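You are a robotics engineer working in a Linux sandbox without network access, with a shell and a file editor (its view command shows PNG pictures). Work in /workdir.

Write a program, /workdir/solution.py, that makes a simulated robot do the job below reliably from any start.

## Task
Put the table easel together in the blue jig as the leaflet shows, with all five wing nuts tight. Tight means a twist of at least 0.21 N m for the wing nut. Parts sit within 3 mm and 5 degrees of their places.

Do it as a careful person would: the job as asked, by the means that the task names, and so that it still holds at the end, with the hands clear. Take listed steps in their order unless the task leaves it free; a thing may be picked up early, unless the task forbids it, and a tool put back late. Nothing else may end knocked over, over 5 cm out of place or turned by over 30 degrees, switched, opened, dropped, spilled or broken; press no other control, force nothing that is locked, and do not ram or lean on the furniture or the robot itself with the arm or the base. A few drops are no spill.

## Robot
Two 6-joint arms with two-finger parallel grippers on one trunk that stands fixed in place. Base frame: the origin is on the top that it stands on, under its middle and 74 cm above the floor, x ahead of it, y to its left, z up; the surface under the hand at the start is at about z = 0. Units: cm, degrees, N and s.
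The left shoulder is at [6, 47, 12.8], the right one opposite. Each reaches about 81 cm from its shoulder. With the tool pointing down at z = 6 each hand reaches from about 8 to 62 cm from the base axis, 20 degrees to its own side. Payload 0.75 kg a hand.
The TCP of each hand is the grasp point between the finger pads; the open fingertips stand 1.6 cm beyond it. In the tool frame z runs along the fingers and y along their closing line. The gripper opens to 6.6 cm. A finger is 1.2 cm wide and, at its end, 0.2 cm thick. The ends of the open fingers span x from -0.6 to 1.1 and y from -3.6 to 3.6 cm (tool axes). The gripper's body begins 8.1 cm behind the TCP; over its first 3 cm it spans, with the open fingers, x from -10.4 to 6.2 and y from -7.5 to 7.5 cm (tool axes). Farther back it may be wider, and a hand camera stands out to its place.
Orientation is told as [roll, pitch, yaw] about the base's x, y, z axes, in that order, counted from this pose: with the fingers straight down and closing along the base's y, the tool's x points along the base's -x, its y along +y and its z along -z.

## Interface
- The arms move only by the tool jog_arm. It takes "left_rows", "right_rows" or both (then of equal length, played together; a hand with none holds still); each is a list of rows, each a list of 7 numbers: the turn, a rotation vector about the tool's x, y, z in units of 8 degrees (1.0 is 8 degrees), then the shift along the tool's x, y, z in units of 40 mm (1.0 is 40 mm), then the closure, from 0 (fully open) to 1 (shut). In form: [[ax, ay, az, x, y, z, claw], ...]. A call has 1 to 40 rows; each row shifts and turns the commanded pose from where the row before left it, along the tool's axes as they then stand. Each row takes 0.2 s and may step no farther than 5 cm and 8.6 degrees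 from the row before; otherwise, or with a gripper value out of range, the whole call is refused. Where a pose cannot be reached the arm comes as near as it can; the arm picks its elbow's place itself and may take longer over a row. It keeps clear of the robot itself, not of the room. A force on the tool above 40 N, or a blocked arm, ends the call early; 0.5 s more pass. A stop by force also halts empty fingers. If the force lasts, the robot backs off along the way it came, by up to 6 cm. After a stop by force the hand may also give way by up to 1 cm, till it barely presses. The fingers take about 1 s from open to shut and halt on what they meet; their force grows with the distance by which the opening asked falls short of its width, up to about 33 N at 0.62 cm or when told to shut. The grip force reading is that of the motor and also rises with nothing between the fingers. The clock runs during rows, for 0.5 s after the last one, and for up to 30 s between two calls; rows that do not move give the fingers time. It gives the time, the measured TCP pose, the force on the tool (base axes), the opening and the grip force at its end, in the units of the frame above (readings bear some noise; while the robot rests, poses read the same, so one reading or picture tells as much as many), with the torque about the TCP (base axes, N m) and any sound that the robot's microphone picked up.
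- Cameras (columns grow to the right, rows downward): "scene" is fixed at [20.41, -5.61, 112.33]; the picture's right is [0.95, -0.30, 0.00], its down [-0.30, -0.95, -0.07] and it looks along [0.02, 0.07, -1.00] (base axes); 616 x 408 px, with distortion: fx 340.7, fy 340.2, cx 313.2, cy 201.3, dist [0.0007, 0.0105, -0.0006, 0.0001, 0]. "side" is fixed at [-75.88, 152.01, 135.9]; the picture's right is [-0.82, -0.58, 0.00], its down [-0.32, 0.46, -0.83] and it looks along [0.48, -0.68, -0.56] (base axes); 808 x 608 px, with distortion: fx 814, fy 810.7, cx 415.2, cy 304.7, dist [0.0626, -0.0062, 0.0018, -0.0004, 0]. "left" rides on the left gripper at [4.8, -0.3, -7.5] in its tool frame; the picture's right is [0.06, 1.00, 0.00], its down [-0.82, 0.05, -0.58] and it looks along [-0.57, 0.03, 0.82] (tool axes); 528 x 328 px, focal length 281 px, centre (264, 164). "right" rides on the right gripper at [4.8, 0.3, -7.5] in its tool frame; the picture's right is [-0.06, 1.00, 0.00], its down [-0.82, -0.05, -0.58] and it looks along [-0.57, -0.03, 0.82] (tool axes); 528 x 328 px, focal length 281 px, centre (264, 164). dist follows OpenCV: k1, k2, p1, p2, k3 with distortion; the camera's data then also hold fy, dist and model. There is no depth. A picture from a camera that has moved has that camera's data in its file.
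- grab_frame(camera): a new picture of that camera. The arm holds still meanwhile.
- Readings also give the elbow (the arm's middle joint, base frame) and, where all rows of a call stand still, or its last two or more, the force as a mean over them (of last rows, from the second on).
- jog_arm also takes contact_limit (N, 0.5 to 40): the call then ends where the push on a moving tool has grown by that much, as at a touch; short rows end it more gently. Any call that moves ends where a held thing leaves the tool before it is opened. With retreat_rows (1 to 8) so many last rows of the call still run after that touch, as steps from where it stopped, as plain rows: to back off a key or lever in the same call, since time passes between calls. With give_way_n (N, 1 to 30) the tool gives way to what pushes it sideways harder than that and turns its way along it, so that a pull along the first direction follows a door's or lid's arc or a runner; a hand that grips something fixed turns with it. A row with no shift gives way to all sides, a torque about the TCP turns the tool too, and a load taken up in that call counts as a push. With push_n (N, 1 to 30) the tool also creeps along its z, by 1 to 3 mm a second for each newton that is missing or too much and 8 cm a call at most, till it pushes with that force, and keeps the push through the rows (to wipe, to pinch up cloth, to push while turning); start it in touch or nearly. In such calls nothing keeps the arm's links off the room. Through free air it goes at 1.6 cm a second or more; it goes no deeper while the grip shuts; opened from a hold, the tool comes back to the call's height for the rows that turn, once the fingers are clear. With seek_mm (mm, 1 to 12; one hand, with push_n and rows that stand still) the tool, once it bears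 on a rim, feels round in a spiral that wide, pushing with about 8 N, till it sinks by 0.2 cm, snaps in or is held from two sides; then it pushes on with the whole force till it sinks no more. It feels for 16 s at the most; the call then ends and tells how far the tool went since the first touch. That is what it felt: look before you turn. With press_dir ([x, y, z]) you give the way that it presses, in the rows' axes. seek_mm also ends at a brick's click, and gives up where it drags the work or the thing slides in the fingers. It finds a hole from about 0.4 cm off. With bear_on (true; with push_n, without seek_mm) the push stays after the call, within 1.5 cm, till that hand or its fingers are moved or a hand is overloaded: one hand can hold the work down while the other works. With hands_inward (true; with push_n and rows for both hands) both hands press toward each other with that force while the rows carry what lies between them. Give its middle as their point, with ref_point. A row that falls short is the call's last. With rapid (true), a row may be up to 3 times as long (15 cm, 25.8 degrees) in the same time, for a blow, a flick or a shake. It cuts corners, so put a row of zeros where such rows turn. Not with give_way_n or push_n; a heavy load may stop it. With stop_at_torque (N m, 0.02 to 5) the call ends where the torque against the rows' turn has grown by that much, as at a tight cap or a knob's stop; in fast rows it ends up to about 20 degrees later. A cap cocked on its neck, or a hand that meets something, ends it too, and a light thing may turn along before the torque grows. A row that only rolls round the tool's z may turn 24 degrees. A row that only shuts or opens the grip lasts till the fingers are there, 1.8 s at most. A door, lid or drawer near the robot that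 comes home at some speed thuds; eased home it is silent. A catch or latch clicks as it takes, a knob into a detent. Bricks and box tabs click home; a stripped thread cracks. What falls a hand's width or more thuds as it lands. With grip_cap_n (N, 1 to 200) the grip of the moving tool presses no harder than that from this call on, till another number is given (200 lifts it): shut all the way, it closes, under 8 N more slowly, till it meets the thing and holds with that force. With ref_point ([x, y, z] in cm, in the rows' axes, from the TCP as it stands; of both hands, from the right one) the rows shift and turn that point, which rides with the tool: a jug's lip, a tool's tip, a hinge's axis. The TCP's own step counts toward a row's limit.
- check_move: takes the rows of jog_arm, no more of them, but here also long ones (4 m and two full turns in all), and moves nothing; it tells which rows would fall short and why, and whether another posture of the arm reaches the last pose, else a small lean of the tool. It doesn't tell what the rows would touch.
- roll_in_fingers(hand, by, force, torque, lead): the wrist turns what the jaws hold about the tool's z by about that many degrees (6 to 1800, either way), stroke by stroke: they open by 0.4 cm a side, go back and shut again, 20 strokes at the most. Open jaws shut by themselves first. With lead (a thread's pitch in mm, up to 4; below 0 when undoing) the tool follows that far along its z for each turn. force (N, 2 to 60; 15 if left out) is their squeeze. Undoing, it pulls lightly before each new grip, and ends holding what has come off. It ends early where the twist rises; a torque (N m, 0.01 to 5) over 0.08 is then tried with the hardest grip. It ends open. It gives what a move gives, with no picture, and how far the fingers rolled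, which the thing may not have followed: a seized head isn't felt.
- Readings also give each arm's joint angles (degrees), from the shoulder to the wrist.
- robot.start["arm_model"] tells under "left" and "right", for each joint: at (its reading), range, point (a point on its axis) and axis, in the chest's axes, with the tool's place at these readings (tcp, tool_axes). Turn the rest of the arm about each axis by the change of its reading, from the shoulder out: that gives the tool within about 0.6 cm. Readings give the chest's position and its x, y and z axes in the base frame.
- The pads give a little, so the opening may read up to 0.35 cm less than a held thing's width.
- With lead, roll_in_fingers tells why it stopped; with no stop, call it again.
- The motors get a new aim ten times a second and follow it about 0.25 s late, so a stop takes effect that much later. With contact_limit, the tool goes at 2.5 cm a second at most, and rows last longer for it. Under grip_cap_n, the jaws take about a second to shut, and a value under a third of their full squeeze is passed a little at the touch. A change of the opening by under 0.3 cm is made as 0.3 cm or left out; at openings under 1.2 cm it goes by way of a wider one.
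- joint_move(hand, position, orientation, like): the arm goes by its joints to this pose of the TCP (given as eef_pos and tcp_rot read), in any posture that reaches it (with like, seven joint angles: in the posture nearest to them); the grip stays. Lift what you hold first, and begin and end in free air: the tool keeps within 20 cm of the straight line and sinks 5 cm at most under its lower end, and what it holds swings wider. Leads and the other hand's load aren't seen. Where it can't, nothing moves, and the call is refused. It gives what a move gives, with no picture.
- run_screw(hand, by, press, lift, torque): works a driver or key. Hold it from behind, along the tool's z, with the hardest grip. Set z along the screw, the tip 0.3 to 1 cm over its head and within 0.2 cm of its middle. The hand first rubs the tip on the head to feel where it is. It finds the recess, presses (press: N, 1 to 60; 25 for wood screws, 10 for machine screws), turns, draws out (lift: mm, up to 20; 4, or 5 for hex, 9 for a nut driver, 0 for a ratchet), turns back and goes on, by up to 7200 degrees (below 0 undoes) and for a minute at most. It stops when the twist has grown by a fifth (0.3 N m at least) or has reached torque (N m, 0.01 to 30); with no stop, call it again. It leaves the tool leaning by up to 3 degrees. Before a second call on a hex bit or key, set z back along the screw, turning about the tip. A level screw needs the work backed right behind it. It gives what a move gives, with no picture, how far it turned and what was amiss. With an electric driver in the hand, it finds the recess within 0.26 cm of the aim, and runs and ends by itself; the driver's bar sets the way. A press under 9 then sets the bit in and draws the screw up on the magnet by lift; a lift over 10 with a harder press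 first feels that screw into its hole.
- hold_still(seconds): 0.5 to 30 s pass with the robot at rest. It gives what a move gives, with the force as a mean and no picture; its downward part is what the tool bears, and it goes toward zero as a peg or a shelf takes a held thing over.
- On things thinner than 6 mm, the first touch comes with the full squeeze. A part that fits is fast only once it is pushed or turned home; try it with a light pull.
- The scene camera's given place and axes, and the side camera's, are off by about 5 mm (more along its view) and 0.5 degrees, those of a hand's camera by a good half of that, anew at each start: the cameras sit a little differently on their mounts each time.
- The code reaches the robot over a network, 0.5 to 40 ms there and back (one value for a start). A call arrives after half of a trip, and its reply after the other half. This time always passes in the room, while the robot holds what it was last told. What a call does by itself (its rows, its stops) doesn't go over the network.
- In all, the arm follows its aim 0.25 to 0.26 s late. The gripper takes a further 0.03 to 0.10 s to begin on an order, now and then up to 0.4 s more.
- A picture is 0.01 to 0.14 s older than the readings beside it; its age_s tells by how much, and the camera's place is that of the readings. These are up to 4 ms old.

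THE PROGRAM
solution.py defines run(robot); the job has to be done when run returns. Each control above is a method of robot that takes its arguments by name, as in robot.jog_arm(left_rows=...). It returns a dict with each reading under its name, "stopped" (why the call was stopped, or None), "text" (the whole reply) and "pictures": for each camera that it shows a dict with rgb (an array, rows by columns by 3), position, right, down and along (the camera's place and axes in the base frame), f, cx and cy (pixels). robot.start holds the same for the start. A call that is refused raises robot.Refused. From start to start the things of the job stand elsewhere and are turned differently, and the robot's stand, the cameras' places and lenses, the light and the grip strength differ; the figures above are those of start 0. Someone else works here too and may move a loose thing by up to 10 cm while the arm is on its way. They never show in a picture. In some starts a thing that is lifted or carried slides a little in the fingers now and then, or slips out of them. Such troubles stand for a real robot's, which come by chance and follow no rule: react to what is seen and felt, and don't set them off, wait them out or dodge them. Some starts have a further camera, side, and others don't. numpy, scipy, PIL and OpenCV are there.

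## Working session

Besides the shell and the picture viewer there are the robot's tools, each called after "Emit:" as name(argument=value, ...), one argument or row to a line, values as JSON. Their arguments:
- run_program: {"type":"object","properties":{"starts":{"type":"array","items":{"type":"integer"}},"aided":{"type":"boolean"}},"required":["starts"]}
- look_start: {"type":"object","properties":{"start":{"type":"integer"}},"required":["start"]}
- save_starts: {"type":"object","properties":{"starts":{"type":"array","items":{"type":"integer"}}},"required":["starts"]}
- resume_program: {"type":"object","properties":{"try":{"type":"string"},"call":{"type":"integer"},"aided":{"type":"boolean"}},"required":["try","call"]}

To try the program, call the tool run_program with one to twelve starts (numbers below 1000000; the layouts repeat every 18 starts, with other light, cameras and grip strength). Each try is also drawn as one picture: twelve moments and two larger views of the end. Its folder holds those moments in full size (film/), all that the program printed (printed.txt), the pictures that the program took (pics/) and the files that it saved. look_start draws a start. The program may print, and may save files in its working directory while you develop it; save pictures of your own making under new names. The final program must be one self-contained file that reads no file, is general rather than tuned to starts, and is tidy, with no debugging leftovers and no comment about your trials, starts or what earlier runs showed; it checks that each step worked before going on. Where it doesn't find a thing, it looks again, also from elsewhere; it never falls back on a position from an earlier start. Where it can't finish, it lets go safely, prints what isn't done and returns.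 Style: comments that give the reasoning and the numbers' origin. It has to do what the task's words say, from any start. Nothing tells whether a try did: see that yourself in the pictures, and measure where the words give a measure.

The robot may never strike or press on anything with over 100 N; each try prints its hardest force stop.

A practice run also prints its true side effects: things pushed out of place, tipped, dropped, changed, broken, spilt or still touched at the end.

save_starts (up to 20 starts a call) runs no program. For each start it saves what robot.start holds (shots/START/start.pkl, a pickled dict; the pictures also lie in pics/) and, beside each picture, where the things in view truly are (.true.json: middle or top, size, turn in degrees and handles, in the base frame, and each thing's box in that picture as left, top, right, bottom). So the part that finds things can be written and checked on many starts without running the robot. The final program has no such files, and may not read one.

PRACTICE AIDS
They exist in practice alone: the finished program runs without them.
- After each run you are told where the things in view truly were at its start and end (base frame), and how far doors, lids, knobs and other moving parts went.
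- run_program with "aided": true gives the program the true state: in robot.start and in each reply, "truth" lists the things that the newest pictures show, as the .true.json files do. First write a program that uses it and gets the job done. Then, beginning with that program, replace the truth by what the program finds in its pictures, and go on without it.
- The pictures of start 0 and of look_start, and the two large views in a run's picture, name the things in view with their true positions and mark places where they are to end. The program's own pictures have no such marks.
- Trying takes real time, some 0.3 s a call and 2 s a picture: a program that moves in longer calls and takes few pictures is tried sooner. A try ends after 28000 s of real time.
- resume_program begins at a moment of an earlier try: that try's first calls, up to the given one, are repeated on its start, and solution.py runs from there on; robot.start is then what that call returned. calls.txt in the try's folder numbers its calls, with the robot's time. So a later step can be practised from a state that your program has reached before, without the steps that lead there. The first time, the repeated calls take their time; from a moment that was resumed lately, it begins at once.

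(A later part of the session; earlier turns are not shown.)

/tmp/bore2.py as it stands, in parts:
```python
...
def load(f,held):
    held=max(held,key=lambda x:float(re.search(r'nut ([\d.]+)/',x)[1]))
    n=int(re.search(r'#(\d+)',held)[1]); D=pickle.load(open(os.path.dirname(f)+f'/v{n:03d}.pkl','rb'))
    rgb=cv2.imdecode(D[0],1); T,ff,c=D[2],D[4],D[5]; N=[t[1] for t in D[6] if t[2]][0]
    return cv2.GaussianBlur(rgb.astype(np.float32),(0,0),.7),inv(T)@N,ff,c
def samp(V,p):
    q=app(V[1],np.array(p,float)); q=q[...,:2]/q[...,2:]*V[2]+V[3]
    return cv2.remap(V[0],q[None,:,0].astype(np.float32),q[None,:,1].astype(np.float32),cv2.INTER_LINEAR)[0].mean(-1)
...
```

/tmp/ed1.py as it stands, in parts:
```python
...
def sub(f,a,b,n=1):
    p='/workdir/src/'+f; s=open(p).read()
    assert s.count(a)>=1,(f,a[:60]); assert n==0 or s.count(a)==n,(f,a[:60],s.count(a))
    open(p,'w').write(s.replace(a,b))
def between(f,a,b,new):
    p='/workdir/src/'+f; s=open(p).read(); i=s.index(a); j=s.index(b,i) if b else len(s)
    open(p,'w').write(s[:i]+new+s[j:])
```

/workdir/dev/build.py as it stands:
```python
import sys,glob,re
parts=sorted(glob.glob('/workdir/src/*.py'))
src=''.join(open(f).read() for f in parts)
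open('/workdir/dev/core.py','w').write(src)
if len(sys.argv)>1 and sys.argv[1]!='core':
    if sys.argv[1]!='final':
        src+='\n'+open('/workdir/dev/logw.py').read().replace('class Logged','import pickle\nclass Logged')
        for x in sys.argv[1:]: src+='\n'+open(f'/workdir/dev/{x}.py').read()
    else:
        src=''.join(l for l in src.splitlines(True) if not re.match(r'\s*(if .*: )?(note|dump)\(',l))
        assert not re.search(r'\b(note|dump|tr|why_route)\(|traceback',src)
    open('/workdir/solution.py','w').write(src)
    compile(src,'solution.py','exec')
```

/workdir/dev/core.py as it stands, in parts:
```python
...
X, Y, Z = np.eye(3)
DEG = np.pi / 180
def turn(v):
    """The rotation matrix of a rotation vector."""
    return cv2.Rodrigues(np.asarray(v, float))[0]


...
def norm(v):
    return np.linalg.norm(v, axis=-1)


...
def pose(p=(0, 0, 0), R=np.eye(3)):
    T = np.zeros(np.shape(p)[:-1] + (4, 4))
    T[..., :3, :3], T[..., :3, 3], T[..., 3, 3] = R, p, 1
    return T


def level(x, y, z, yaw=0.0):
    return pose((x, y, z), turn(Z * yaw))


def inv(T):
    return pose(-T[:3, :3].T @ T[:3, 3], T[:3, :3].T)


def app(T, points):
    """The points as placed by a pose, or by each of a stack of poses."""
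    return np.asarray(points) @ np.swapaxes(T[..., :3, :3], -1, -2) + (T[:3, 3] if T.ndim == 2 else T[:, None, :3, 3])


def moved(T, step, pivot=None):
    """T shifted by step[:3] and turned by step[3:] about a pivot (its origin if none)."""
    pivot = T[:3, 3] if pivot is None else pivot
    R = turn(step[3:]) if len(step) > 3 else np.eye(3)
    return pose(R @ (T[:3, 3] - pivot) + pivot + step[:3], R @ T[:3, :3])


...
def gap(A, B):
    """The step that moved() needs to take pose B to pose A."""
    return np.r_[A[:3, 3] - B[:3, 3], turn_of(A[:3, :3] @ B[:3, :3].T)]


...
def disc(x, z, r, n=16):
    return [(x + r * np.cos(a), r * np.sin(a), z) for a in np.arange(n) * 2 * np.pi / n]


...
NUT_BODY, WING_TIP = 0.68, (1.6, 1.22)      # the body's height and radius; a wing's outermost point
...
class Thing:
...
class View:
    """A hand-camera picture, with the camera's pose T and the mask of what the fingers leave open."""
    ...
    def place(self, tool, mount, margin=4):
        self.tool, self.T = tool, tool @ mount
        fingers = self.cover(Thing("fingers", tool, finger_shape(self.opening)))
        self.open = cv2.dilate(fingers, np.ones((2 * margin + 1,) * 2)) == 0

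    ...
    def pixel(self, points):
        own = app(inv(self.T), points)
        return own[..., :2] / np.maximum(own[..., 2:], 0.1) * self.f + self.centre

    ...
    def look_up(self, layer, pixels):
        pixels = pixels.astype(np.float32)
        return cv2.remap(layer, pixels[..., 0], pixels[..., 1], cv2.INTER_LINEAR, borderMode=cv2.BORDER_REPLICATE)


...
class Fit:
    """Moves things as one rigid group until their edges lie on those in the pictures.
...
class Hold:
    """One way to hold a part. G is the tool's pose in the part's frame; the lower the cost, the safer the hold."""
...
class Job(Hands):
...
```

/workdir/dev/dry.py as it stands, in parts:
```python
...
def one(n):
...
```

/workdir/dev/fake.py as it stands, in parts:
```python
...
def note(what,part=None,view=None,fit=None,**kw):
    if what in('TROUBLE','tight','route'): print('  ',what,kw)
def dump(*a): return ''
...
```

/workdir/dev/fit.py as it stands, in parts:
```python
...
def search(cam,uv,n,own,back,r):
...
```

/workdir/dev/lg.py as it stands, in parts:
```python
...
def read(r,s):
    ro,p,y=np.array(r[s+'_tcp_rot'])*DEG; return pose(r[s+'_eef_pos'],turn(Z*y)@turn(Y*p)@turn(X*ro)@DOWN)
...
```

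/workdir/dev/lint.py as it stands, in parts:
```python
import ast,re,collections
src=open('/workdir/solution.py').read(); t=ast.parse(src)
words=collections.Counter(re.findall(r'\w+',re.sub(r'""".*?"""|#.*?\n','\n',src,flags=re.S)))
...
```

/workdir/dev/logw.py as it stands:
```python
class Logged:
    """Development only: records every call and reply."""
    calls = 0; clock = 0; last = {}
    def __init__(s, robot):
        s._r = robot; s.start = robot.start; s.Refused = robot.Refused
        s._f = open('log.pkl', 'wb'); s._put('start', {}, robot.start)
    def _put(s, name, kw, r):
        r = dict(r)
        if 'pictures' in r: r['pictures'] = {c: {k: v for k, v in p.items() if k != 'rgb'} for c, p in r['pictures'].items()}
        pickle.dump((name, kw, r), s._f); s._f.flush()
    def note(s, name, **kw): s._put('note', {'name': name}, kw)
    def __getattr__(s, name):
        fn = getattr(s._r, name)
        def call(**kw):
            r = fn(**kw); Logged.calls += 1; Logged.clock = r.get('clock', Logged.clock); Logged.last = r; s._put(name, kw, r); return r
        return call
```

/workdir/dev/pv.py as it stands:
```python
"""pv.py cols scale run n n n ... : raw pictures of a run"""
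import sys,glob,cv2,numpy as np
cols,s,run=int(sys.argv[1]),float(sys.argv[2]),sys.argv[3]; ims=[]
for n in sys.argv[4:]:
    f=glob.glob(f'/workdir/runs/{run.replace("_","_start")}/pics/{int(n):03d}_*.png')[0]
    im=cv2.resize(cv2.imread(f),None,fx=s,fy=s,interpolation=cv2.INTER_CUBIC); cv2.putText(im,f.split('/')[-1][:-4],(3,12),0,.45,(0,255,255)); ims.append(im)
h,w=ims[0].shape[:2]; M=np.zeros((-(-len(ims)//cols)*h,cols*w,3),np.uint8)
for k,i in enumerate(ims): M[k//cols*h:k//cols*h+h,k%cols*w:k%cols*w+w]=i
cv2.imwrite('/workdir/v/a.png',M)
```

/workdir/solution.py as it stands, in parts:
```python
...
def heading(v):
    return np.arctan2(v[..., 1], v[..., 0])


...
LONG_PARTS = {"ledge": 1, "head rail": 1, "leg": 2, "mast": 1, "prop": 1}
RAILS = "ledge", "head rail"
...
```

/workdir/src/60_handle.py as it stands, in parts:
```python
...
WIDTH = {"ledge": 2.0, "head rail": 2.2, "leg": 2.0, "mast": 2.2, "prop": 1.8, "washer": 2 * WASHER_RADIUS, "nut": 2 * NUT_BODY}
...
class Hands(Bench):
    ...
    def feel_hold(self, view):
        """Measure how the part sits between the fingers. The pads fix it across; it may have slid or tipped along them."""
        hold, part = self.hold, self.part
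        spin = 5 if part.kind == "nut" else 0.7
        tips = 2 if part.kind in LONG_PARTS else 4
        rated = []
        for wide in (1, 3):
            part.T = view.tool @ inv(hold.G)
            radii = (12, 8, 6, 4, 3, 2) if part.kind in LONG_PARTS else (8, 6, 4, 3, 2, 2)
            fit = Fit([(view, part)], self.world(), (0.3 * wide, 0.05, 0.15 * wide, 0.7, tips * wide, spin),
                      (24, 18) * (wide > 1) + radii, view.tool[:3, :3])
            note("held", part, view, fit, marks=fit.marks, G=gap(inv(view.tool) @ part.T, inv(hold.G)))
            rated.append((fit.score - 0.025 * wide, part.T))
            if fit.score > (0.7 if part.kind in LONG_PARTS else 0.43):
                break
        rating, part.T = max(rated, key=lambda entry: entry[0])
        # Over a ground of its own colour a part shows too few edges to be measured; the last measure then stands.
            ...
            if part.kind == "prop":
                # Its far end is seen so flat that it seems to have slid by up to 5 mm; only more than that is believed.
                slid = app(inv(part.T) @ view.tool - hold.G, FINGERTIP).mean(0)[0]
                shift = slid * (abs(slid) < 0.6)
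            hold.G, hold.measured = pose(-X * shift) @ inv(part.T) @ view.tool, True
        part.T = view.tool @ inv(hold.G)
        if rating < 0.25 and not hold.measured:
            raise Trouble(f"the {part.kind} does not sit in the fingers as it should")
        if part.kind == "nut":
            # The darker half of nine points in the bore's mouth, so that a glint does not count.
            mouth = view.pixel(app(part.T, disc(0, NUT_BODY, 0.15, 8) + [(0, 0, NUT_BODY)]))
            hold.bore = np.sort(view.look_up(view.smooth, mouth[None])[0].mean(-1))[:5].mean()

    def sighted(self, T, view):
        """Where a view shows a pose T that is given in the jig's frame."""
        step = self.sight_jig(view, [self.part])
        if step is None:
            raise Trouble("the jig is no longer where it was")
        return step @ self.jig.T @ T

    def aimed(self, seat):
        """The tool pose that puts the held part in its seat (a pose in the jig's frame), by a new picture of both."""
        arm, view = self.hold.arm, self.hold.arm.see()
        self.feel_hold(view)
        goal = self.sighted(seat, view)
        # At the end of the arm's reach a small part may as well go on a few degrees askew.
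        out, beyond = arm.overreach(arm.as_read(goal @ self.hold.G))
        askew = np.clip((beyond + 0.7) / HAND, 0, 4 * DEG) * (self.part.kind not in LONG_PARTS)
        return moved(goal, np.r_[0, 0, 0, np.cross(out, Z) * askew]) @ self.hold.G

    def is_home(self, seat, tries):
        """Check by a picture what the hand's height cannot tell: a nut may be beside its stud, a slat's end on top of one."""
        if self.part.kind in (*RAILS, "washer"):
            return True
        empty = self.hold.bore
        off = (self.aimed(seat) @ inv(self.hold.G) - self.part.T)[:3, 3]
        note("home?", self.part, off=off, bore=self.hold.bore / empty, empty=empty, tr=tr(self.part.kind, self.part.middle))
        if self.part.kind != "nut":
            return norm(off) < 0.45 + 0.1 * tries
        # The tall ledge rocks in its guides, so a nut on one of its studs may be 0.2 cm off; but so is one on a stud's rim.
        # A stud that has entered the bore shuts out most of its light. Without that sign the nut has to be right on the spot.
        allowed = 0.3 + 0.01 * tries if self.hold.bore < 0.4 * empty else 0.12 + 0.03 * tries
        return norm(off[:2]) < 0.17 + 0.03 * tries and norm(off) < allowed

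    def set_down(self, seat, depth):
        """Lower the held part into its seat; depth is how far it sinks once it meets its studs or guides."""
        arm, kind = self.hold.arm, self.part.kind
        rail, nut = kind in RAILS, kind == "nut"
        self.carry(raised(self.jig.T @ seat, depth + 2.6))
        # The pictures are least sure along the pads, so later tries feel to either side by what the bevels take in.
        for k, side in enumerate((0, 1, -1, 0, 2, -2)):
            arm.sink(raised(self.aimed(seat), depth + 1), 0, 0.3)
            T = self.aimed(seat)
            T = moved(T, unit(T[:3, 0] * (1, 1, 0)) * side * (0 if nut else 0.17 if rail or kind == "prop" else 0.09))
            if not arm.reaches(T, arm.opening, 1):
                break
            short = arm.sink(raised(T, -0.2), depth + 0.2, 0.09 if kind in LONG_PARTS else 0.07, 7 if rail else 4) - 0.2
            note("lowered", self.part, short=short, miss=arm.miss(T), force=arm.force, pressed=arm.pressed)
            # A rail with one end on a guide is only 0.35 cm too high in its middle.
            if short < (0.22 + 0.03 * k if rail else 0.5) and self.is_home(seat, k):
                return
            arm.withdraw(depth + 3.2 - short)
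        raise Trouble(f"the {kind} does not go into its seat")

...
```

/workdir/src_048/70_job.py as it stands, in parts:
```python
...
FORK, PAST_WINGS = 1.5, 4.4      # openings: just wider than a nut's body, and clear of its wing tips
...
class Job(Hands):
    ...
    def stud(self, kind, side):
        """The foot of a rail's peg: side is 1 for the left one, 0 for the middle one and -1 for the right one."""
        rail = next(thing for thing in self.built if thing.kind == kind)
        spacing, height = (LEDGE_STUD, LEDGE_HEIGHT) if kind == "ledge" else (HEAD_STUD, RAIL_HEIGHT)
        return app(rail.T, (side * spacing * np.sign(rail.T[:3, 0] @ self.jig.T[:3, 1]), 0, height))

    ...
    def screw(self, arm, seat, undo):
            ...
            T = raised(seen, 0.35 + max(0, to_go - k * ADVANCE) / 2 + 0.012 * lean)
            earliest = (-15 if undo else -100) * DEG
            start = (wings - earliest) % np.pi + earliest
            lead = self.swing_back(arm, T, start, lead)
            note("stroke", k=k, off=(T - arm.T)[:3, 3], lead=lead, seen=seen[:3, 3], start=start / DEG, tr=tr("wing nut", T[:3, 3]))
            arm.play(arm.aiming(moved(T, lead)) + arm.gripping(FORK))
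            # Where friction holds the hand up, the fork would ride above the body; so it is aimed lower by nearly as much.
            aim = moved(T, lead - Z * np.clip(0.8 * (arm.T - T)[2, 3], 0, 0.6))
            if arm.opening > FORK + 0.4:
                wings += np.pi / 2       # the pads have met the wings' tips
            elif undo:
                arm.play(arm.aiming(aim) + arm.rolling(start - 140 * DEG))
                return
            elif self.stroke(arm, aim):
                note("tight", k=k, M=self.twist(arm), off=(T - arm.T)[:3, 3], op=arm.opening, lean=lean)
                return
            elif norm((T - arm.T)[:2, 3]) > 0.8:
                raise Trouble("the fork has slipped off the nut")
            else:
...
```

View /workdir/v/a.png

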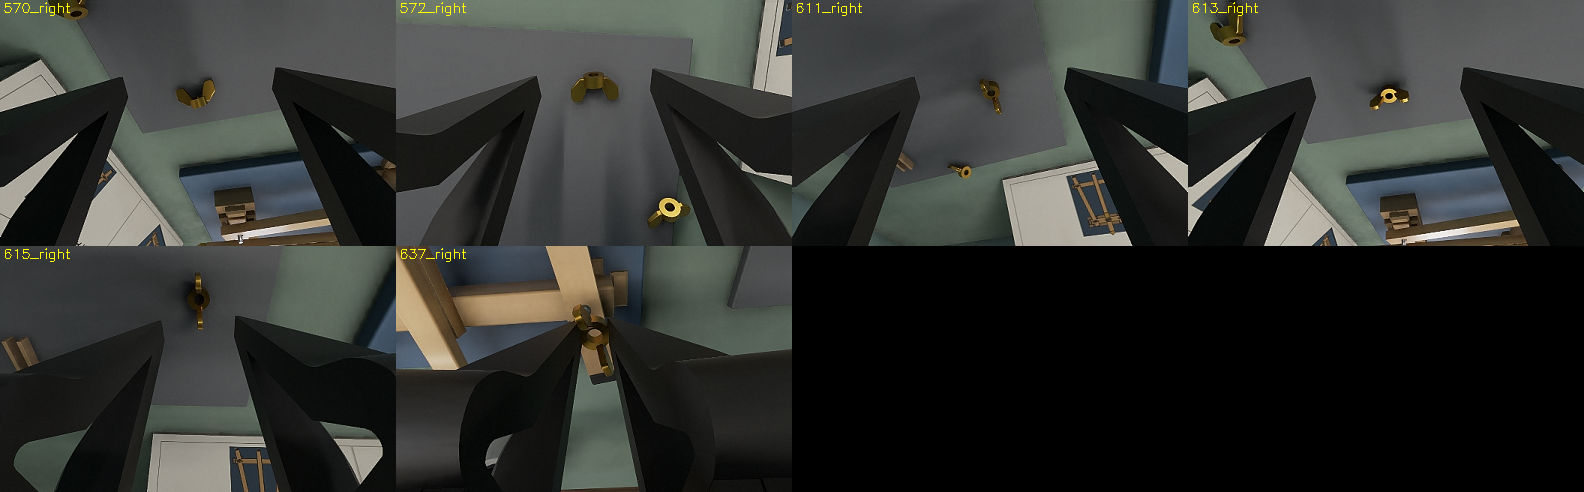

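```bash
cd /workdir; python dev/build.py core; cat > /tmp/tw.py <<'EOF'
import pickle,json
exec(open('/workdir/dev/core.py').read())
def mk(n,pic=None,run='049_start306'):
    D=pickle.load(open(f'/workdir/runs/{run}/v{n:03d}.pkl','rb'))
    rgb=cv2.imdecode(D[0],1) if pic is None else cv2.imread(f'/workdir/runs/048_start306/pics/{pic}_right.png')[...,::-1].copy()
    T=D[2]; v=View(dict(rgb=rgb,f=D[4],cx=D[5][0]+.5,cy=D[5][1]+.5,right=T[:3,0],down=T[:3,1],along=T[:3,2],position=T[:3,3]),D[1])
    v.cast=D[7]; v.place(D[3],inv(D[3])@T)
    W=[Thing(k,t) for k,t,p in D[6]]; part=[w for w,(k,t,p) in zip(W,D[6]) if p][0]
    return v,W,part
for n,pic in ((71,None),(71,637),(72,648),(73,657),(73,659)):
    v,W,part=mk(n,pic); T0=part.T.copy(); out=[]
    if pic is None: print(v.T[:3,2])
    def bore(T):
        m=v.pixel(app(T,disc(0,NUT_BODY,.15,8)+[(0,0,NUT_BODY)])); return np.sort(v.look_up(v.smooth,m[None])[0].mean(-1))[:5].mean()
    print(pic,'unmeasured bore',round(bore(T0)),v.pixel(app(T0,Z*NUT_BODY)).round())
    for wide,spin in ((1,0),(3,0),(1,-15),(1,15),(1,-25),(1,25),(3,25),(3,-25)):
        part.T=T0@pose(R=turn(Z*spin*DEG))
        f=Fit([(v,part)],W,(0.3*wide,0.05,0.15*wide,0.7,4*wide,5),(24,18)*(wide>1)+(8,6,4,3,2,2),v.tool[:3,:3])
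        g=gap(inv(v.tool)@part.T,inv(v.tool)@T0); print('   ',wide,spin,round(f.score,2),f.count,np.r_[g[:3],g[3:]/DEG].round(2),round(bore(part.T)))
EOF
python /tmp/tw.py
```

```text
[ 0.58736473 -0.03887122 -0.80838834]
None unmeasured bore 49 [265. 125.]
    1 0 0.53 47 [ 0.01  0.   -0.04 -0.1  -0.59  0.  ] 49
    3 0 0.55 53 [ 0.07  0.   -0.23 -0.06 -9.47 -0.11] 53
    1 -15 0.44 50 [ 0.01  0.03  0.02  0.34 -0.1   5.62] 47
    1 15 0.13 47 [ 6.000e-02  1.000e-02  1.000e-02  5.100e-01 -1.760e+00 -1.592e+01] 56
    1 -25 0.29 38 [-1.000e-02 -2.000e-02 -1.000e-02 -8.000e-02  2.570e+00  2.491e+01] 49
    1 25 0.22 41 [  0.     0.05   0.03   0.98  -1.79 -19.5 ] 48
    3 25 0.39 44 [ 0.27  0.09  0.19 -6.21 17.03 -3.49] 77
    3 -25 0.32 50 [ 0.02  0.02 -0.05  1.56 -4.89  6.84] 51
637 unmeasured bore 45 [265. 125.]
    1 0 0.19 43 [0.12 0.   0.02 0.15 0.25 2.68] 48
    3 0 0.35 54 [-2.000e-02  1.000e-02  3.900e-01  4.410e+00 -1.686e+01 -8.880e+00] 53
    1 -15 0.24 49 [ 1.200e-01 -1.000e-02  1.000e-02  5.000e-02  2.570e+00  1.248e+01] 46
    1 15 0.58 48 [  0.13   0.     0.04   0.42  -0.35 -21.55] 55
    1 -25 0.29 38 [ 1.300e-01 -2.000e-02  3.000e-02 -5.000e-02  2.770e+00  2.468e+01] 48
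    1 25 0.49 43 [ 1.300e-01  2.000e-02  4.000e-02  7.000e-02  1.520e+00 -2.172e+01] 53
    3 25 0.44 43 [ -0.16  -0.     0.06   0.89  -0.98 -26.87] 49
    3 -25 0.29 35 [ 1.800e-01 -2.000e-02  2.000e-02  3.180e+00  1.122e+01  2.640e+01] 45
648 unmeasured bore 42 [265. 125.]
    1 0 0.14 42 [0.13 0.01 0.03 0.12 0.82 3.56] 44
    3 0 0.3 50 [  0.09  -0.     0.16   0.26   0.62 -17.02] 51
    1 -15 0.06 49 [ 0.09  0.03  0.02 -0.31  1.43 17.81] 43
    1 15 0.63 46 [ 1.800e-01 -0.000e+00  2.000e-02  4.000e-01  1.270e+00 -2.129e+01] 52
    1 -25 0.16 44 [ 2.400e-01  1.000e-02  4.000e-02 -8.100e-01  1.000e-02  2.377e+01] 73
    1 25 0.6 43 [ 1.700e-01  1.000e-02  4.000e-02  4.600e-01  8.000e-01 -2.216e+01] 52
    3 25 0.55 40 [  0.17  -0.04   0.09  -1.05   8.53 -24.72] 41
    3 -25 0.28 39 [ 0.46 -0.05  0.08  5.79 16.21 24.79] 96
657 unmeasured bore 7 [264. 124.]
    1 0 0.18 44 [ 0.16  0.02  0.03  0.07 -0.63  4.47] 7
    3 0 0.39 49 [  0.13  -0.     0.13   0.15   7.49 -13.86] 5
    1 -15 0.12 48 [ 6.000e-02  1.000e-02  1.000e-02 -5.100e-01  1.520e+00  1.372e+01] 6
    1 15 0.52 44 [ 1.200e-01  2.000e-02  4.000e-02  7.600e-01  9.800e-01 -2.083e+01] 5
    1 -25 0.16 37 [ 1.40e-01 -0.00e+00 -1.00e-02 -9.30e-01  1.64e+00  2.76e+01] 5
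    1 25 0.6 42 [ 1.200e-01  2.000e-02  6.000e-02  9.400e-01  8.000e-01 -2.206e+01] 6
    3 25 0.66 35 [ 2.200e-01 -3.000e-02  1.000e-02 -1.980e+00  1.619e+01 -2.548e+01] 3
    3 -25 0.28 36 [ 0.22 -0.06 -0.08  3.83  8.89 25.5 ] 4
659 unmeasured bore 20 [264. 124.]
    1 0 0.18 51 [ 0.19  0.    0.02  0.04 -0.98  2.16] 19
    3 0 0.47 49 [ 1.40e-01 -1.00e-02  1.30e-01  2.21e+00  2.76e+00 -1.47e+01] 20
    1 -15 0.18 50 [ 2.200e-01 -0.000e+00  1.000e-02 -8.000e-01 -2.300e-01  1.368e+01] 21
    1 15 0.44 43 [  0.15   0.     0.05   0.47   2.25 -20.71] 18
    1 -25 0.22 40 [ 1.50e-01  0.00e+00  2.00e-02 -1.38e+00 -4.40e-01  2.67e+01] 21
    1 25 0.4 43 [  0.15  -0.     0.05   0.68   1.99 -21.93] 18
    3 25 0.65 43 [ 1.600e-01  1.000e-02  1.300e-01 -8.100e-01  3.670e+00 -2.196e+01] 20
    3 -25 0.19 37 [ 0.23 -0.1  -0.03  7.77  8.14 26.88] 18
```

```bash
cd /workdir; cat > /tmp/bore3.py <<'EOF'
src=open('/tmp/bore2.py').read().split('R=[]')[0]; exec(src)
pts=disc(0,NUT_BODY,.15,8)+[(0,0,NUT_BODY)]; st=lambda V:np.sort(samp(V,pts))[:5].mean()
R=[]; call=lambda x:re.search(r'\[(\d+)',x)[1]
for f in sorted(glob.glob('/workdir/runs/03[5-7]_start*/notes.txt')):
    L=open(f).read().split('\n'); H=[]
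    for l in L:
        if 'gripped' in l: H=[]; k=0
        if 'held nut' in l: H.append(l)
        if 'home? nut' in l:
            off=np.array(re.search(r'off=(\S+)',l)[1].split(','),float)
            tr=re.search(r'tr=\[([^\]]+)\]y(\S+?)t(\d+)',l); z=float(tr[1].split(',')[2]) if tr else 0
            b=[st(load(f,[x for x in H if call(x)==c])) for c in dict.fromkeys(map(call,H))]
            R.append((f[14:26],z in(7.8,8.4),off,b,k,z)); k+=1
rim=np.array([r[1] for r in R]); n=np.array([norm(r[2]) for r in R]); K=np.array([r[4] for r in R]); lat=np.array([norm(r[2][:2]) for r in R])
print(len(R),rim.sum(),'old: seated rejected',(~rim&~((lat<.17+.03*K)&(n<.3+.01*K))).sum())
for name,q in dict(last=np.array([r[3][-1]/r[3][-2] for r in R]),best=np.array([r[3][-1]/max(r[3]) for r in R])).items():
    print(name,'seated',np.percentile(q[~rim],[50,90,95,99,100]).round(2),'rim',np.sort(q[rim]).round(2),n[rim].round(2))
    for lo,hi in((.25,.5),(.2,.45),(.2,.4)):
        ok=n<np.interp(q,(lo,hi),(.45,.12))+.03*K
        print('  ',lo,hi,'seated rejected',[(r[0][-3:],round(x,2),round(m,2),r[5]) for r,x,m,o in zip(R,q,n,ok) if not o and not r[1]],'rim accepted',(ok&rim).sum())
print('first/second',np.percentile([r[3][0]/r[3][1] for r in R],[5,50,95,100]).round(2))
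EOF
python /tmp/bore3.py; ls runs/048_start305/pics | grep png | sort -n | tail -75 | tr '\n' ' ' | sed 's/.png//g;s/_right/r/g;s/_left/l/g'
```

```text
189 7 old: seated rejected 2
last seated [0.18 0.28 0.36 0.73 1.9 ] rim [0.76 0.8  0.83 0.88 1.1  1.14 1.15] [0.4  0.37 0.36 0.42 0.41 0.3  0.33]
   0.25 0.5 seated rejected [('214', np.float32(1.0), np.float64(0.2), 7.6), ('214', np.float32(1.9), np.float64(0.2), 7.6)] rim accepted 0
   0.2 0.45 seated rejected [('214', np.float32(1.0), np.float64(0.2), 7.6), ('214', np.float32(1.9), np.float64(0.2), 7.6)] rim accepted 0
   0.2 0.4 seated rejected [('200', np.float32(0.34), np.float64(0.25), 7.6), ('214', np.float32(1.0), np.float64(0.2), 7.6), ('214', np.float32(1.9), np.float64(0.2), 7.6), ('222', np.float32(0.38), np.float64(0.18), 7.6), ('224', np.float32(0.37), np.float64(0.18), 8.2)] rim accepted 0
best seated [0.16 0.25 0.32 0.5  0.66] rim [0.57 0.62 0.72 0.73 0.8  0.8  0.81] [0.4  0.37 0.36 0.42 0.41 0.3  0.33]
   0.25 0.5 seated rejected [] rim accepted 0
   0.2 0.45 seated rejected [] rim accepted 0
   0.2 0.4 seated rejected [('200', np.float32(0.34), np.float64(0.25), 7.6)] rim accepted 0
first/second [0.87 1.07 1.47 1.93]
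1043r 1046r 1048r 1050r 1052r 1054r 1056r 1076r 1080r 1093r 1096r 1102r 1109r 1119r 1129r 1140r 1151r 1153r 1155r 1157r 1160r 1198r 1200r 1203r 1242r 1244r 1246r 1282r 1284r 1287l 1308l 1313l 1325l 1328l 1332l 1340l 1350l 1358l 1365l 1369l 1372l 1375l 1379l 1382l 1385l 1388l 1394l 1396l 1398l 1400l 1402l 1404l 1414l 1418l 1425l 1430l 1433l 1437l 1441l 1444l 1447l 1450l 1456l 1458l 1460l 1462l 1464l 1466l 1480l 1483l 1486l 1489l 1492l 1506l 1508l 
```

```bash
cd /workdir; ls runs/047_start291/pics | grep png | sort -n | awk -F_ '$1>940 && $1<1010' | tr '\n' ' '; cat > /tmp/b4.py <<'EOF'
import cv2,glob,numpy as np
a=np.arange(8)*np.pi/4
def manual(n,u,v,r=.15):
    im=cv2.GaussianBlur(cv2.imread(glob.glob(f'/workdir/runs/047_start291/pics/{n}_*.png')[0]).astype(np.float32),(0,0),.7)
    q=np.r_[np.c_[u+r*36*np.cos(a),v+r*30*np.sin(a)],[[u,v]]].astype(np.float32)
    return np.sort(cv2.remap(im,q[None,:,0],q[None,:,1],cv2.INTER_LINEAR)[0].mean(-1))[:5].mean()
ns=sorted(int(f.split('/')[-1].split('_')[0]) for f in glob.glob('/workdir/runs/047_start291/pics/9[7-9]?_*.png'))
print([(n,round(float(manual(n,253.7,129.6)),1)) for n in ns])
EOF
python /tmp/b4.py; python dev/pv.py 4 0.75 048_305 1308 1313 1325 1328 1332 1350 1388 1394 1402 1404 1414 1418 1450 1456 1464 1466 1480 1492 1506 1508
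```

```text
951_right.png 953_right.png 955_right.png 977_right.png 986_right.png 996_right.png 999_right.png 1003_right.png [(977, 60.3), (986, 44.4), (996, 22.3), (999, 32.6)]
```

View /workdir/v/a.png

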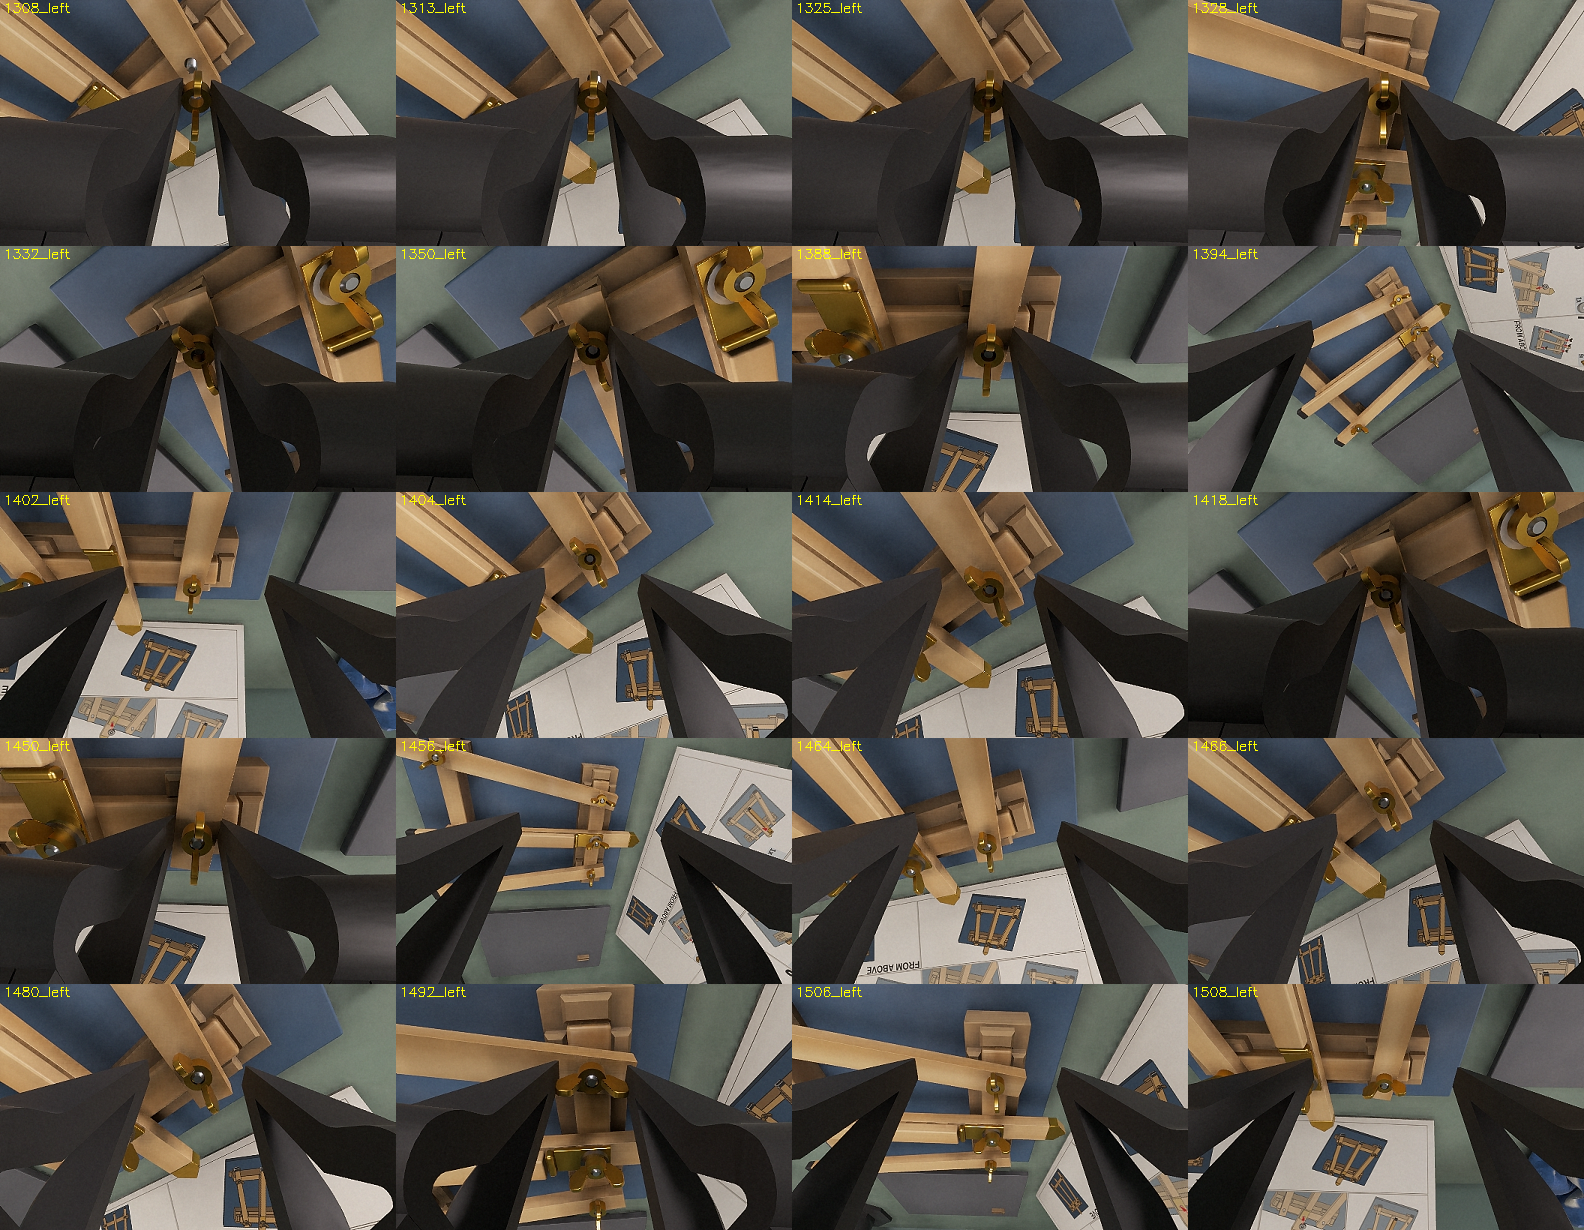

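```bash
cd /workdir; cat > /tmp/fk.py <<'EOF'
import glob,re,pickle,numpy as np,json
tot=0; Z=[]
for f in sorted(glob.glob('/workdir/runs/03[5-7]_start*/notes.txt')):
    log=[]; h=open(f.replace('notes.txt','log.pkl'),'rb')
    try:
        while 1: log.append(pickle.load(h))
    except EOFError: pass
    log=[x for x in log if x[0] not in('note',)]
    for l in open(f):
        if '] stroke' in l:
            c=int(re.search(r'\[(\d+)',l)[1]); name,kw,r=log[c+1]; side='left' if 'left_rows' in kw else 'right'; tot+=1
            seen=float(re.search(r'seen=\S+,(\S+)',l)[1]); off=float(re.search(r'off=\S+,(\S+)',l)[1]); dz=r[side+'_eef_pos'][2]-log[c][2][side+'_eef_pos'][2]
            Z.append(dz-off)
            if r[side+'_opening']>1.7: print(f[14:26],c,side,'open',r[side+'_opening'],'above T',round(dz-off,2),'F',r[side+'_force'][2],re.search(r'k=\d+',l)[0],re.search(r'start=\S+',l)[0],re.search(r'tr=\S+',l)[0])
print(tot,np.percentile(Z,[0,1,5,50,95,100]).round(2))
for n in (1328,1332,1340,1350,1358,1365,1369,1372,1375,1379,1382,1385,1388,1418,1425,1430,1433,1437,1441,1444,1447,1450,1483,1486,1489,1492):
    d=json.load(open(f'/workdir/runs/048_start305/pics/{n}_left.json')); print(n,d['position'][2],round(np.degrees(np.arctan2(d['along'][1],d['along'][0]))),end=' | ')
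EOF
python /tmp/fk.py
cat > /tmp/tw2.py <<'EOF'
import pickle,glob,re,os
exec(open('/workdir/dev/core.py').read())
n=0
for f in sorted(glob.glob('/workdir/runs/03[5-7]_start*/notes.txt')):
    last=None
    for l in open(f):
        if 'held nut' not in l: continue
        c=re.search(r'\[(\d+)',l)[1]; first=c!=last; last=c; n+=first
        if not first or float(re.search(r'nut ([\d.]+)/',l)[1])>.43: continue
        D=pickle.load(open(os.path.dirname(f)+'/v%03d.pkl'%int(re.search(r'#(\d+)',l)[1]),'rb')); T=D[2]
        v=View(dict(rgb=cv2.imdecode(D[0],1),f=D[4],cx=D[5][0]+.5,cy=D[5][1]+.5,right=T[:3,0],down=T[:3,1],along=T[:3,2],position=T[:3,3]),D[1]); v.cast=D[7]; v.place(D[3],inv(D[3])@T)
        W=[Thing(k,t) for k,t,p in D[6]]; part=[w for w,(k,t,p) in zip(W,D[6]) if p][0]
        G=np.array(re.search(r'G=(\S+)',l)[1].split(','),float)*[1,1,1,DEG,DEG,DEG]; T0=v.tool@moved(inv(v.tool)@part.T,G); res=[]
        for wide,spin in ((1,0),(1,18),(1,-18),(3,0)):
            part.T=T0@level(0,0,0,spin*DEG)
            ft=Fit([(v,part)],W,(0.3*wide,0.05,0.15*wide,0.7,4*wide,5),(24,18)*(wide>1)+(8,6,4,3,2,2),v.tool[:3,:3])
            res.append((ft.score,ft.score-.025*wide,gap(inv(v.tool)@T0,inv(v.tool)@part.T)))
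        def pick(o):
            got=[]
            for k in o:
                got.append(k)
                if res[k][0]>.43: break
            k=max(got,key=lambda k:res[k][1]); return k,res[k][1],res[k][2]*(res[k][1]>.4)
        a,b=pick((0,3)),pick((0,1,2,3))
        if a[0]!=b[0]: print(f[23:26],c,'old',a[0],round(a[1],2),a[2][[0,2]].round(2),round(a[2][5]/DEG),'new',b[0],round(b[1],2),b[2][[0,2]].round(2),round(b[2][5]/DEG))
print(n)
EOF
echo; timeout 300 python /tmp/tw2.py
```

```text
036_start221 1722 left open 1.96 above T -0.65 F 0.4 k=4 start=-45.00 tr=[39.6,4.2,7.4]y177.0t0
036_start221 1724 left open 3.08 above T 0.15 F 11.2 k=5 start=45.00 tr=[39.6,4.2,7.4]y177.0t0
036_start222 1064 right open 1.72 above T -0.73 F -0.1 k=2 start=-45.00 tr=[39.6,-1.5,8.1]y103.0t0
036_start222 1071 right open 1.73 above T -0.88 F 5.1 k=4 start=-45.00 tr=[39.6,-1.5,8.0]y103.0t0
036_start222 1074 right open 1.71 above T -0.77 F 0.0 k=5 start=-45.00 tr=[39.6,-1.5,7.9]y-76.0t0
036_start222 1078 right open 1.73 above T -0.75 F -0.1 k=6 start=-45.00 tr=[39.6,-1.5,7.9]y103.0t0
036_start222 1088 right open 1.73 above T -0.73 F 8.7 k=9 start=-45.00 tr=[39.5,-1.4,7.7]y-77.0t0
036_start222 1094 right open 1.73 above T -0.69 F 8.8 k=11 start=-45.00 tr=[39.5,-1.5,7.6]y-78.0t0
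036_start234 1076 right open 1.91 above T -1.27 F -0.3 k=0 start=30.29 tr=[39.7,-1.2,8.2]y-160.0t0
036_start234 1079 right open 2.81 above T -0.67 F 1.4 k=1 start=-59.71 tr=[39.7,-1.2,8.2]y-160.0t0
036_start234 1088 right open 1.73 above T -0.64 F -0.5 k=4 start=-45.00 tr=[39.7,-1.1,8.1]y-82.0t0
036_start234 1105 right open 1.75 above T -0.46 F 3.3 k=9 start=-45.00 tr=[39.7,-1.1,7.8]y103.0t0
036_start234 1168 right open 1.75 above T -0.45 F -0.4 k=0 start=29.69 tr=[39.7,-1.2,7.6]y-158.0t0
037_start269 1603 left open 1.76 above T -0.52 F 2.9 k=8 start=-45.00 tr=[46.8,4.5,7.2]y175.0t0
037_start270 1586 right open 3.09 above T 0.75 F 11.4 k=13 start=-45.00 tr=[40.1,5.3,7.0]y-159.0t0
2388 [-1.27 -0.65 -0.35  0.15  0.59  0.99]
1328 15.46 -79 | 1332 15.34 152 | 1340 15.31 152 | 1350 15.32 152 | 1358 15.08 -2 | 1365 15.11 -88 | 1369 15.33 152 | 1372 14.78 -1 | 1375 15.12 -88 | 1379 15.31 152 | 1382 15.02 -2 | 1385 15.56 -87 | 1388 14.92 -1 | 1418 15.37 152 | 1425 14.82 -1 | 1430 14.99 -1 | 1433 15.12 -87 | 1437 15.32 153 | 1441 15.32 153 | 1444 14.81 -1 | 1447 15.12 -88 | 1450 14.82 -1 | 1483 14.91 -4 | 1486 15.09 -90 | 1489 14.86 -5 | 1492 15.55 -90 | 
204 1126 old 3 0.31 [-0.  0.] 0 new 2 0.4 [0. 0.] 0
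224 2178 old 3 0.49 [ 0.12 -0.3 ] 14 new 1 0.46 [0.05 0.01] 26
270 570 old 3 0.51 [0.46 0.23] 13 new 1 0.41 [0.11 0.02] 12
270 581 old 3 0.26 [0. 0.] 0 new 1 0.57 [0.22 0.06] 20
570
```

```bash
cd /workdir; cat > /tmp/ed12.py <<'EOF'
exec(open('/tmp/ed1.py').read())
F='60_handle.py'
sub(F,'''        spin = 5 if part.kind == "nut" else 0.7
        tips = 2 if part.kind in LONG_PARTS else 4
        rated = []
        for wide in (1, 3):
            part.T = view.tool @ inv(hold.G)
''','''        nut = part.kind == "nut"
        spin, tips = 5 if nut else 0.7, 2 if part.kind in LONG_PARTS else 4
        rated = []
        # A nut's round body may also have turned, by up to the 25 degrees at which its wings meet the pads.
        for wide, turned in [(1, 0)] + [(1, 18), (1, -18)] * nut + [(3, 0)]:
            part.T = view.tool @ inv(hold.G) @ level(0, 0, 0, turned * DEG)
''')
sub(F,'''        if part.kind == "nut":
            # The darker half''','''        if nut:
            # The darker half''')
sub(F,'''        goal = self.sighted(seat, view)
''','''        goal = self.sighted(seat, view)
        if self.part.kind == "nut":      # it goes on at any turn, so it keeps the one it has
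            goal = goal @ level(0, 0, 0, heading(self.part.T[:3, 0] @ goal[:3, :3]))
''')
between(F,'    def is_home(self','    def set_down(self','''    def is_home(self, seat, tries, empty):
        """Check by a picture what the hand's height cannot tell: a nut may be beside its stud, a slat's end on top of one.

        empty is the brightness of a nut's bore just above the stud."""
        if self.part.kind in (*RAILS, "washer"):
            return True
        off = norm((self.aimed(seat) @ inv(self.hold.G) - self.part.T)[:3, 3])
        note("home?", self.part, off=off, bore=self.hold.bore / empty, tr=tr(self.part.kind, self.part.middle))
        if self.part.kind != "nut":
            return off < 0.45 + 0.1 * tries
        # A nut on a stud's rim is 0.3 cm off, but so may one be on the tall ledge, which rocks in its guides. The bore tells
        # them apart: a stud in it shuts out three quarters of its light. Drawn off again, such a nut could lift the frame.
        return off < np.interp(self.hold.bore / empty, (0.25, 0.5), (0.45, 0.12)) + 0.03 * tries

''')
sub(F,'''        rail, nut = kind in RAILS, kind == "nut"
''','''        rail, nut, empty = kind in RAILS, kind == "nut", 1.0
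''')
sub(F,'''            T = self.aimed(seat)
            T = moved(''','''            T = self.aimed(seat)
            empty = max(empty, self.hold.bore)
            T = moved(''')
sub(F,'self.is_home(seat, k):','self.is_home(seat, k, empty):')
sub('70_job.py','''            if arm.opening > FORK + 0.4:
                wings += np.pi / 2       # the pads have met the wings' tips
''','''            if FORK + 0.4 < arm.opening < WIDTH["mast"] + 0.2 and arm.T[2, 3] < T[2, 3]:
                lead = lead + 0.25 * Z   # the arm has sagged, and the pads have met the slat under the nut
            elif arm.opening > FORK + 0.4:
                wings += np.pi / 2       # the pads have met the wings' tips
''')
EOF
python /tmp/ed12.py && python dev/build.py core && python dev/fake.py 4 7 | grep -v tight | cut -c1-60,330-520; python dev/build.py final; python dev/lint.py; diff final_048.py solution.py; grep -n "^def level" -A4 solution.py; grep -n "^def heading" -A3 solution.py; grep -n "def miss" -A4 solution.py;  grep -n "def aiming" -A8 solution.py; grep -n "def as_read" -B6 -A5 solution.py
```

```text
   TROUBLE {'step': 'the right leg', 'why': 'practice 2'}
Trouble with the right leg: practice 2.
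   route {'faults': 3, 'n': 4, 'why': 'q[] wall[[63. 26.  9.
   TROUBLE {'step': "the ledge's right nut", 'why': 'practic
Trouble with the ledge's right nut: practice.
4 ['calibrating the right arm', 'looking over the right sideail's left nut"] ['the right leg', "the ledge's right nut", "the ledge's right nut"] 1996 1706
   TROUBLE {'step': 'the right leg', 'why': 'practice 2'}
Trouble with the right leg: practice 2.
   TROUBLE {'step': "the ledge's right nut", 'why': 'practic
Trouble with the ledge's right nut: practice.
7 ['calibrating the right arm', 'looking over the right sideail's left nut"] ['the right leg', "the ledge's right nut", "the ledge's right nut"] 1989 1679
1874,1875c1874,1875
<         spin = 5 if part.kind == "nut" else 0.7
<         tips = 2 if part.kind in LONG_PARTS else 4
---
>         nut = part.kind == "nut"
>         spin, tips = 5 if nut else 0.7, 2 if part.kind in LONG_PARTS else 4
1877,1878c1877,1879
<         for wide in (1, 3):
<             part.T = view.tool @ inv(hold.G)
---
>         # A nut's round body may also have turned, by up to the 25 degrees at which its wings meet the pads.
>         for wide, turned in [(1, 0)] + [(1, 18), (1, -18)] * nut + [(3, 0)]:
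>             part.T = view.tool @ inv(hold.G) @ level(0, 0, 0, turned * DEG)
1897c1898
<         if part.kind == "nut":
---
>         if nut:
1913a1915,1916
>         if self.part.kind == "nut":      # it goes on at any turn, so it keeps the one it has
>             goal = goal @ level(0, 0, 0, heading(self.part.T[:3, 0] @ goal[:3, :3]))
1919,1920c1922,1925
<     def is_home(self, seat, tries):
<         """Check by a picture what the hand's height cannot tell: a nut may be beside its stud, a slat's end on top of one."""
---
>     def is_home(self, seat, tries, empty):
>         """Check by a picture what the hand's height cannot tell: a nut may be beside its stud, a slat's end on top of one.
> 
>         empty is the brightness of a nut's bore just above the stud."""
1923,1924c1928
<         empty = self.hold.bore
<         off = (self.aimed(seat) @ inv(self.hold.G) - self.part.T)[:3, 3]
---
>         off = norm((self.aimed(seat) @ inv(self.hold.G) - self.part.T)[:3, 3])
1926,1930c1930,1933
<             return norm(off) < 0.45 + 0.1 * tries
<         # The tall ledge rocks in its guides, so a nut on one of its studs may be 0.2 cm off; but so is one on a stud's rim.
<         # A stud that has entered the bore shuts out most of its light. Without that sign the nut has to be right on the spot.
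<         allowed = 0.3 + 0.01 * tries if self.hold.bore < 0.4 * empty else 0.12 + 0.03 * tries
<         return norm(off[:2]) < 0.17 + 0.03 * tries and norm(off) < allowed
---
>             return off < 0.45 + 0.1 * tries
>         # A nut on a stud's rim is 0.3 cm off, but so may one be on the tall ledge, which rocks in its guides. The bore tells
>         # them apart: a stud in it shuts out three quarters of its light. Drawn off again, such a nut could lift the frame.
>         return off < np.interp(self.hold.bore / empty, (0.25, 0.5), (0.45, 0.12)) + 0.03 * tries
1935c1938
<         rail, nut = kind in RAILS, kind == "nut"
---
>         rail, nut, empty = kind in RAILS, kind == "nut", 1.0
1940a1944
>             empty = max(empty, self.hold.bore)
1946c1950
<             if short < (0.22 + 0.03 * k if rail else 0.5) and self.is_home(seat, k):
---
>             if short < (0.22 + 0.03 * k if rail else 0.5) and self.is_home(seat, k, empty):
2158c2162,2164
<             if arm.opening > FORK + 0.4:
---
>             if FORK + 0.4 < arm.opening < WIDTH["mast"] + 0.2 and arm.T[2, 3] < T[2, 3]:
>                 lead = lead + 0.25 * Z   # the arm has sagged, and the pads have met the slat under the nut
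>             elif arm.opening > FORK + 0.4:
67:def level(x, y, z, yaw=0.0):
68-    return pose((x, y, z), turn(Z * yaw))
69-
70-
71-def inv(T):
96:def heading(v):
97-    return np.arctan2(v[..., 1], v[..., 0])
98-
99-
1048:    def miss(self, T):
1049-        """The step that the tool still has to make to T, by the readings."""
1050-        return gap(self.as_read(T), self.read)
1051-
1052-    def nudged(self, step):
--
2058:    def misses(self, part, views):
2059-        """Whether the views should show a built part and do not. Guides and neighbours mimic up to half of its outline."""
2060-        seen = Thing(part.kind, part.T)
2061-        fit = Fit([(view, seen) for view in views if view.aligned], self.world(part), (0.1, 0.1, 0.1, 0.5, 0.5, 0.5))
2062-        return fit.count > 20 and fit.score < 0.55 and fit.marks < 0.45
974:    def aiming(self, T):
975-        """Rows that aim straight at a pose near by, but leave the wrist's roll as it is."""
976-        aim = self.eased(tool_of(self.side, np.r_[self.joints(T)[:5], self.wrist]))
977-        return [] if np.allclose(aim, self.aim, atol=1e-3) else self.rows([aim])
978-
979-    def follow(self, aims):
980-        stopped = self.play(self.rows(aims) + self.gripping(self.gape))
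981-        if stopped and stopped != "out of reach":
982-            raise Trouble(f"the {self.side} arm was {stopped}")
895-        self.opening = reply[self.side + "_opening"]
896-        self.force, self.torque = np.array(reply[self.side + "_force"]), np.array(reply[self.side + "_ft_torque"])
897-
898-    def as_true(self, T):
899-        return pose(self.shift) @ tool_of(self.side, joints_of(self.side, T) + self.offsets)
900-
901:    def as_read(self, T):
902-        return tool_of(self.side, self.joints(T))
903-
904-    def joints(self, T):
905-        return joints_of(self.side, pose(-self.shift) @ T) - self.offsets
906-
```

```bash
cd /workdir; cat > /tmp/tw3.py <<'EOF'
src=open('/tmp/tw.py').read().split('for n,pic in')[0].replace('/workdir/dev/core.py','/workdir/solution.py'); exec(src)
h=Job.__new__(Job); hold=None
for n,pic in ((71,637),(72,648),(73,657),(73,659)):
    v,W,part=mk(n,pic); h.world=lambda *a:W; h.part=part
    if hold is None: hold=h.hold=Hold(inv(part.T)@v.tool,1.36,0); G0=hold.G
    seat=level(*part.T[:3,3],heading(part.T[:3,0]))
    class A:
        see=staticmethod(lambda:v); as_read=staticmethod(lambda T:T); overreach=staticmethod(lambda T:(X,-5))
    hold.arm=A; h.sighted=lambda T,view:T
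    T=h.aimed(seat); g=gap(inv(hold.G),inv(G0))
    print(pic,hold.measured,round(float(hold.bore)),np.r_[g[:3],g[3:]/DEG].round(2),'tool turn',round(gap(T,v.tool)[5]/DEG,2))
EOF
python /tmp/tw3.py; rm -rf src_050; cp -r src src_050; cp solution.py final_050.py; grep -c "note(\|dump(" solution.py
```

```text
637 True 55 [  0.13   0.     0.04   0.35  -0.4  -21.81] tool turn 0.02
648 True 52 [  0.15   0.     0.05   0.17   0.25 -22.14] tool turn -0.0
657 True 7 [ 1.100e-01  1.000e-02  1.000e-01  2.200e-01 -2.700e-01 -2.273e+01] tool turn -0.0
659 True 19 [ 1.300e-01 -1.000e-02  1.200e-01 -1.600e-01  9.800e-01 -2.233e+01] tool turn 0.01
0
```

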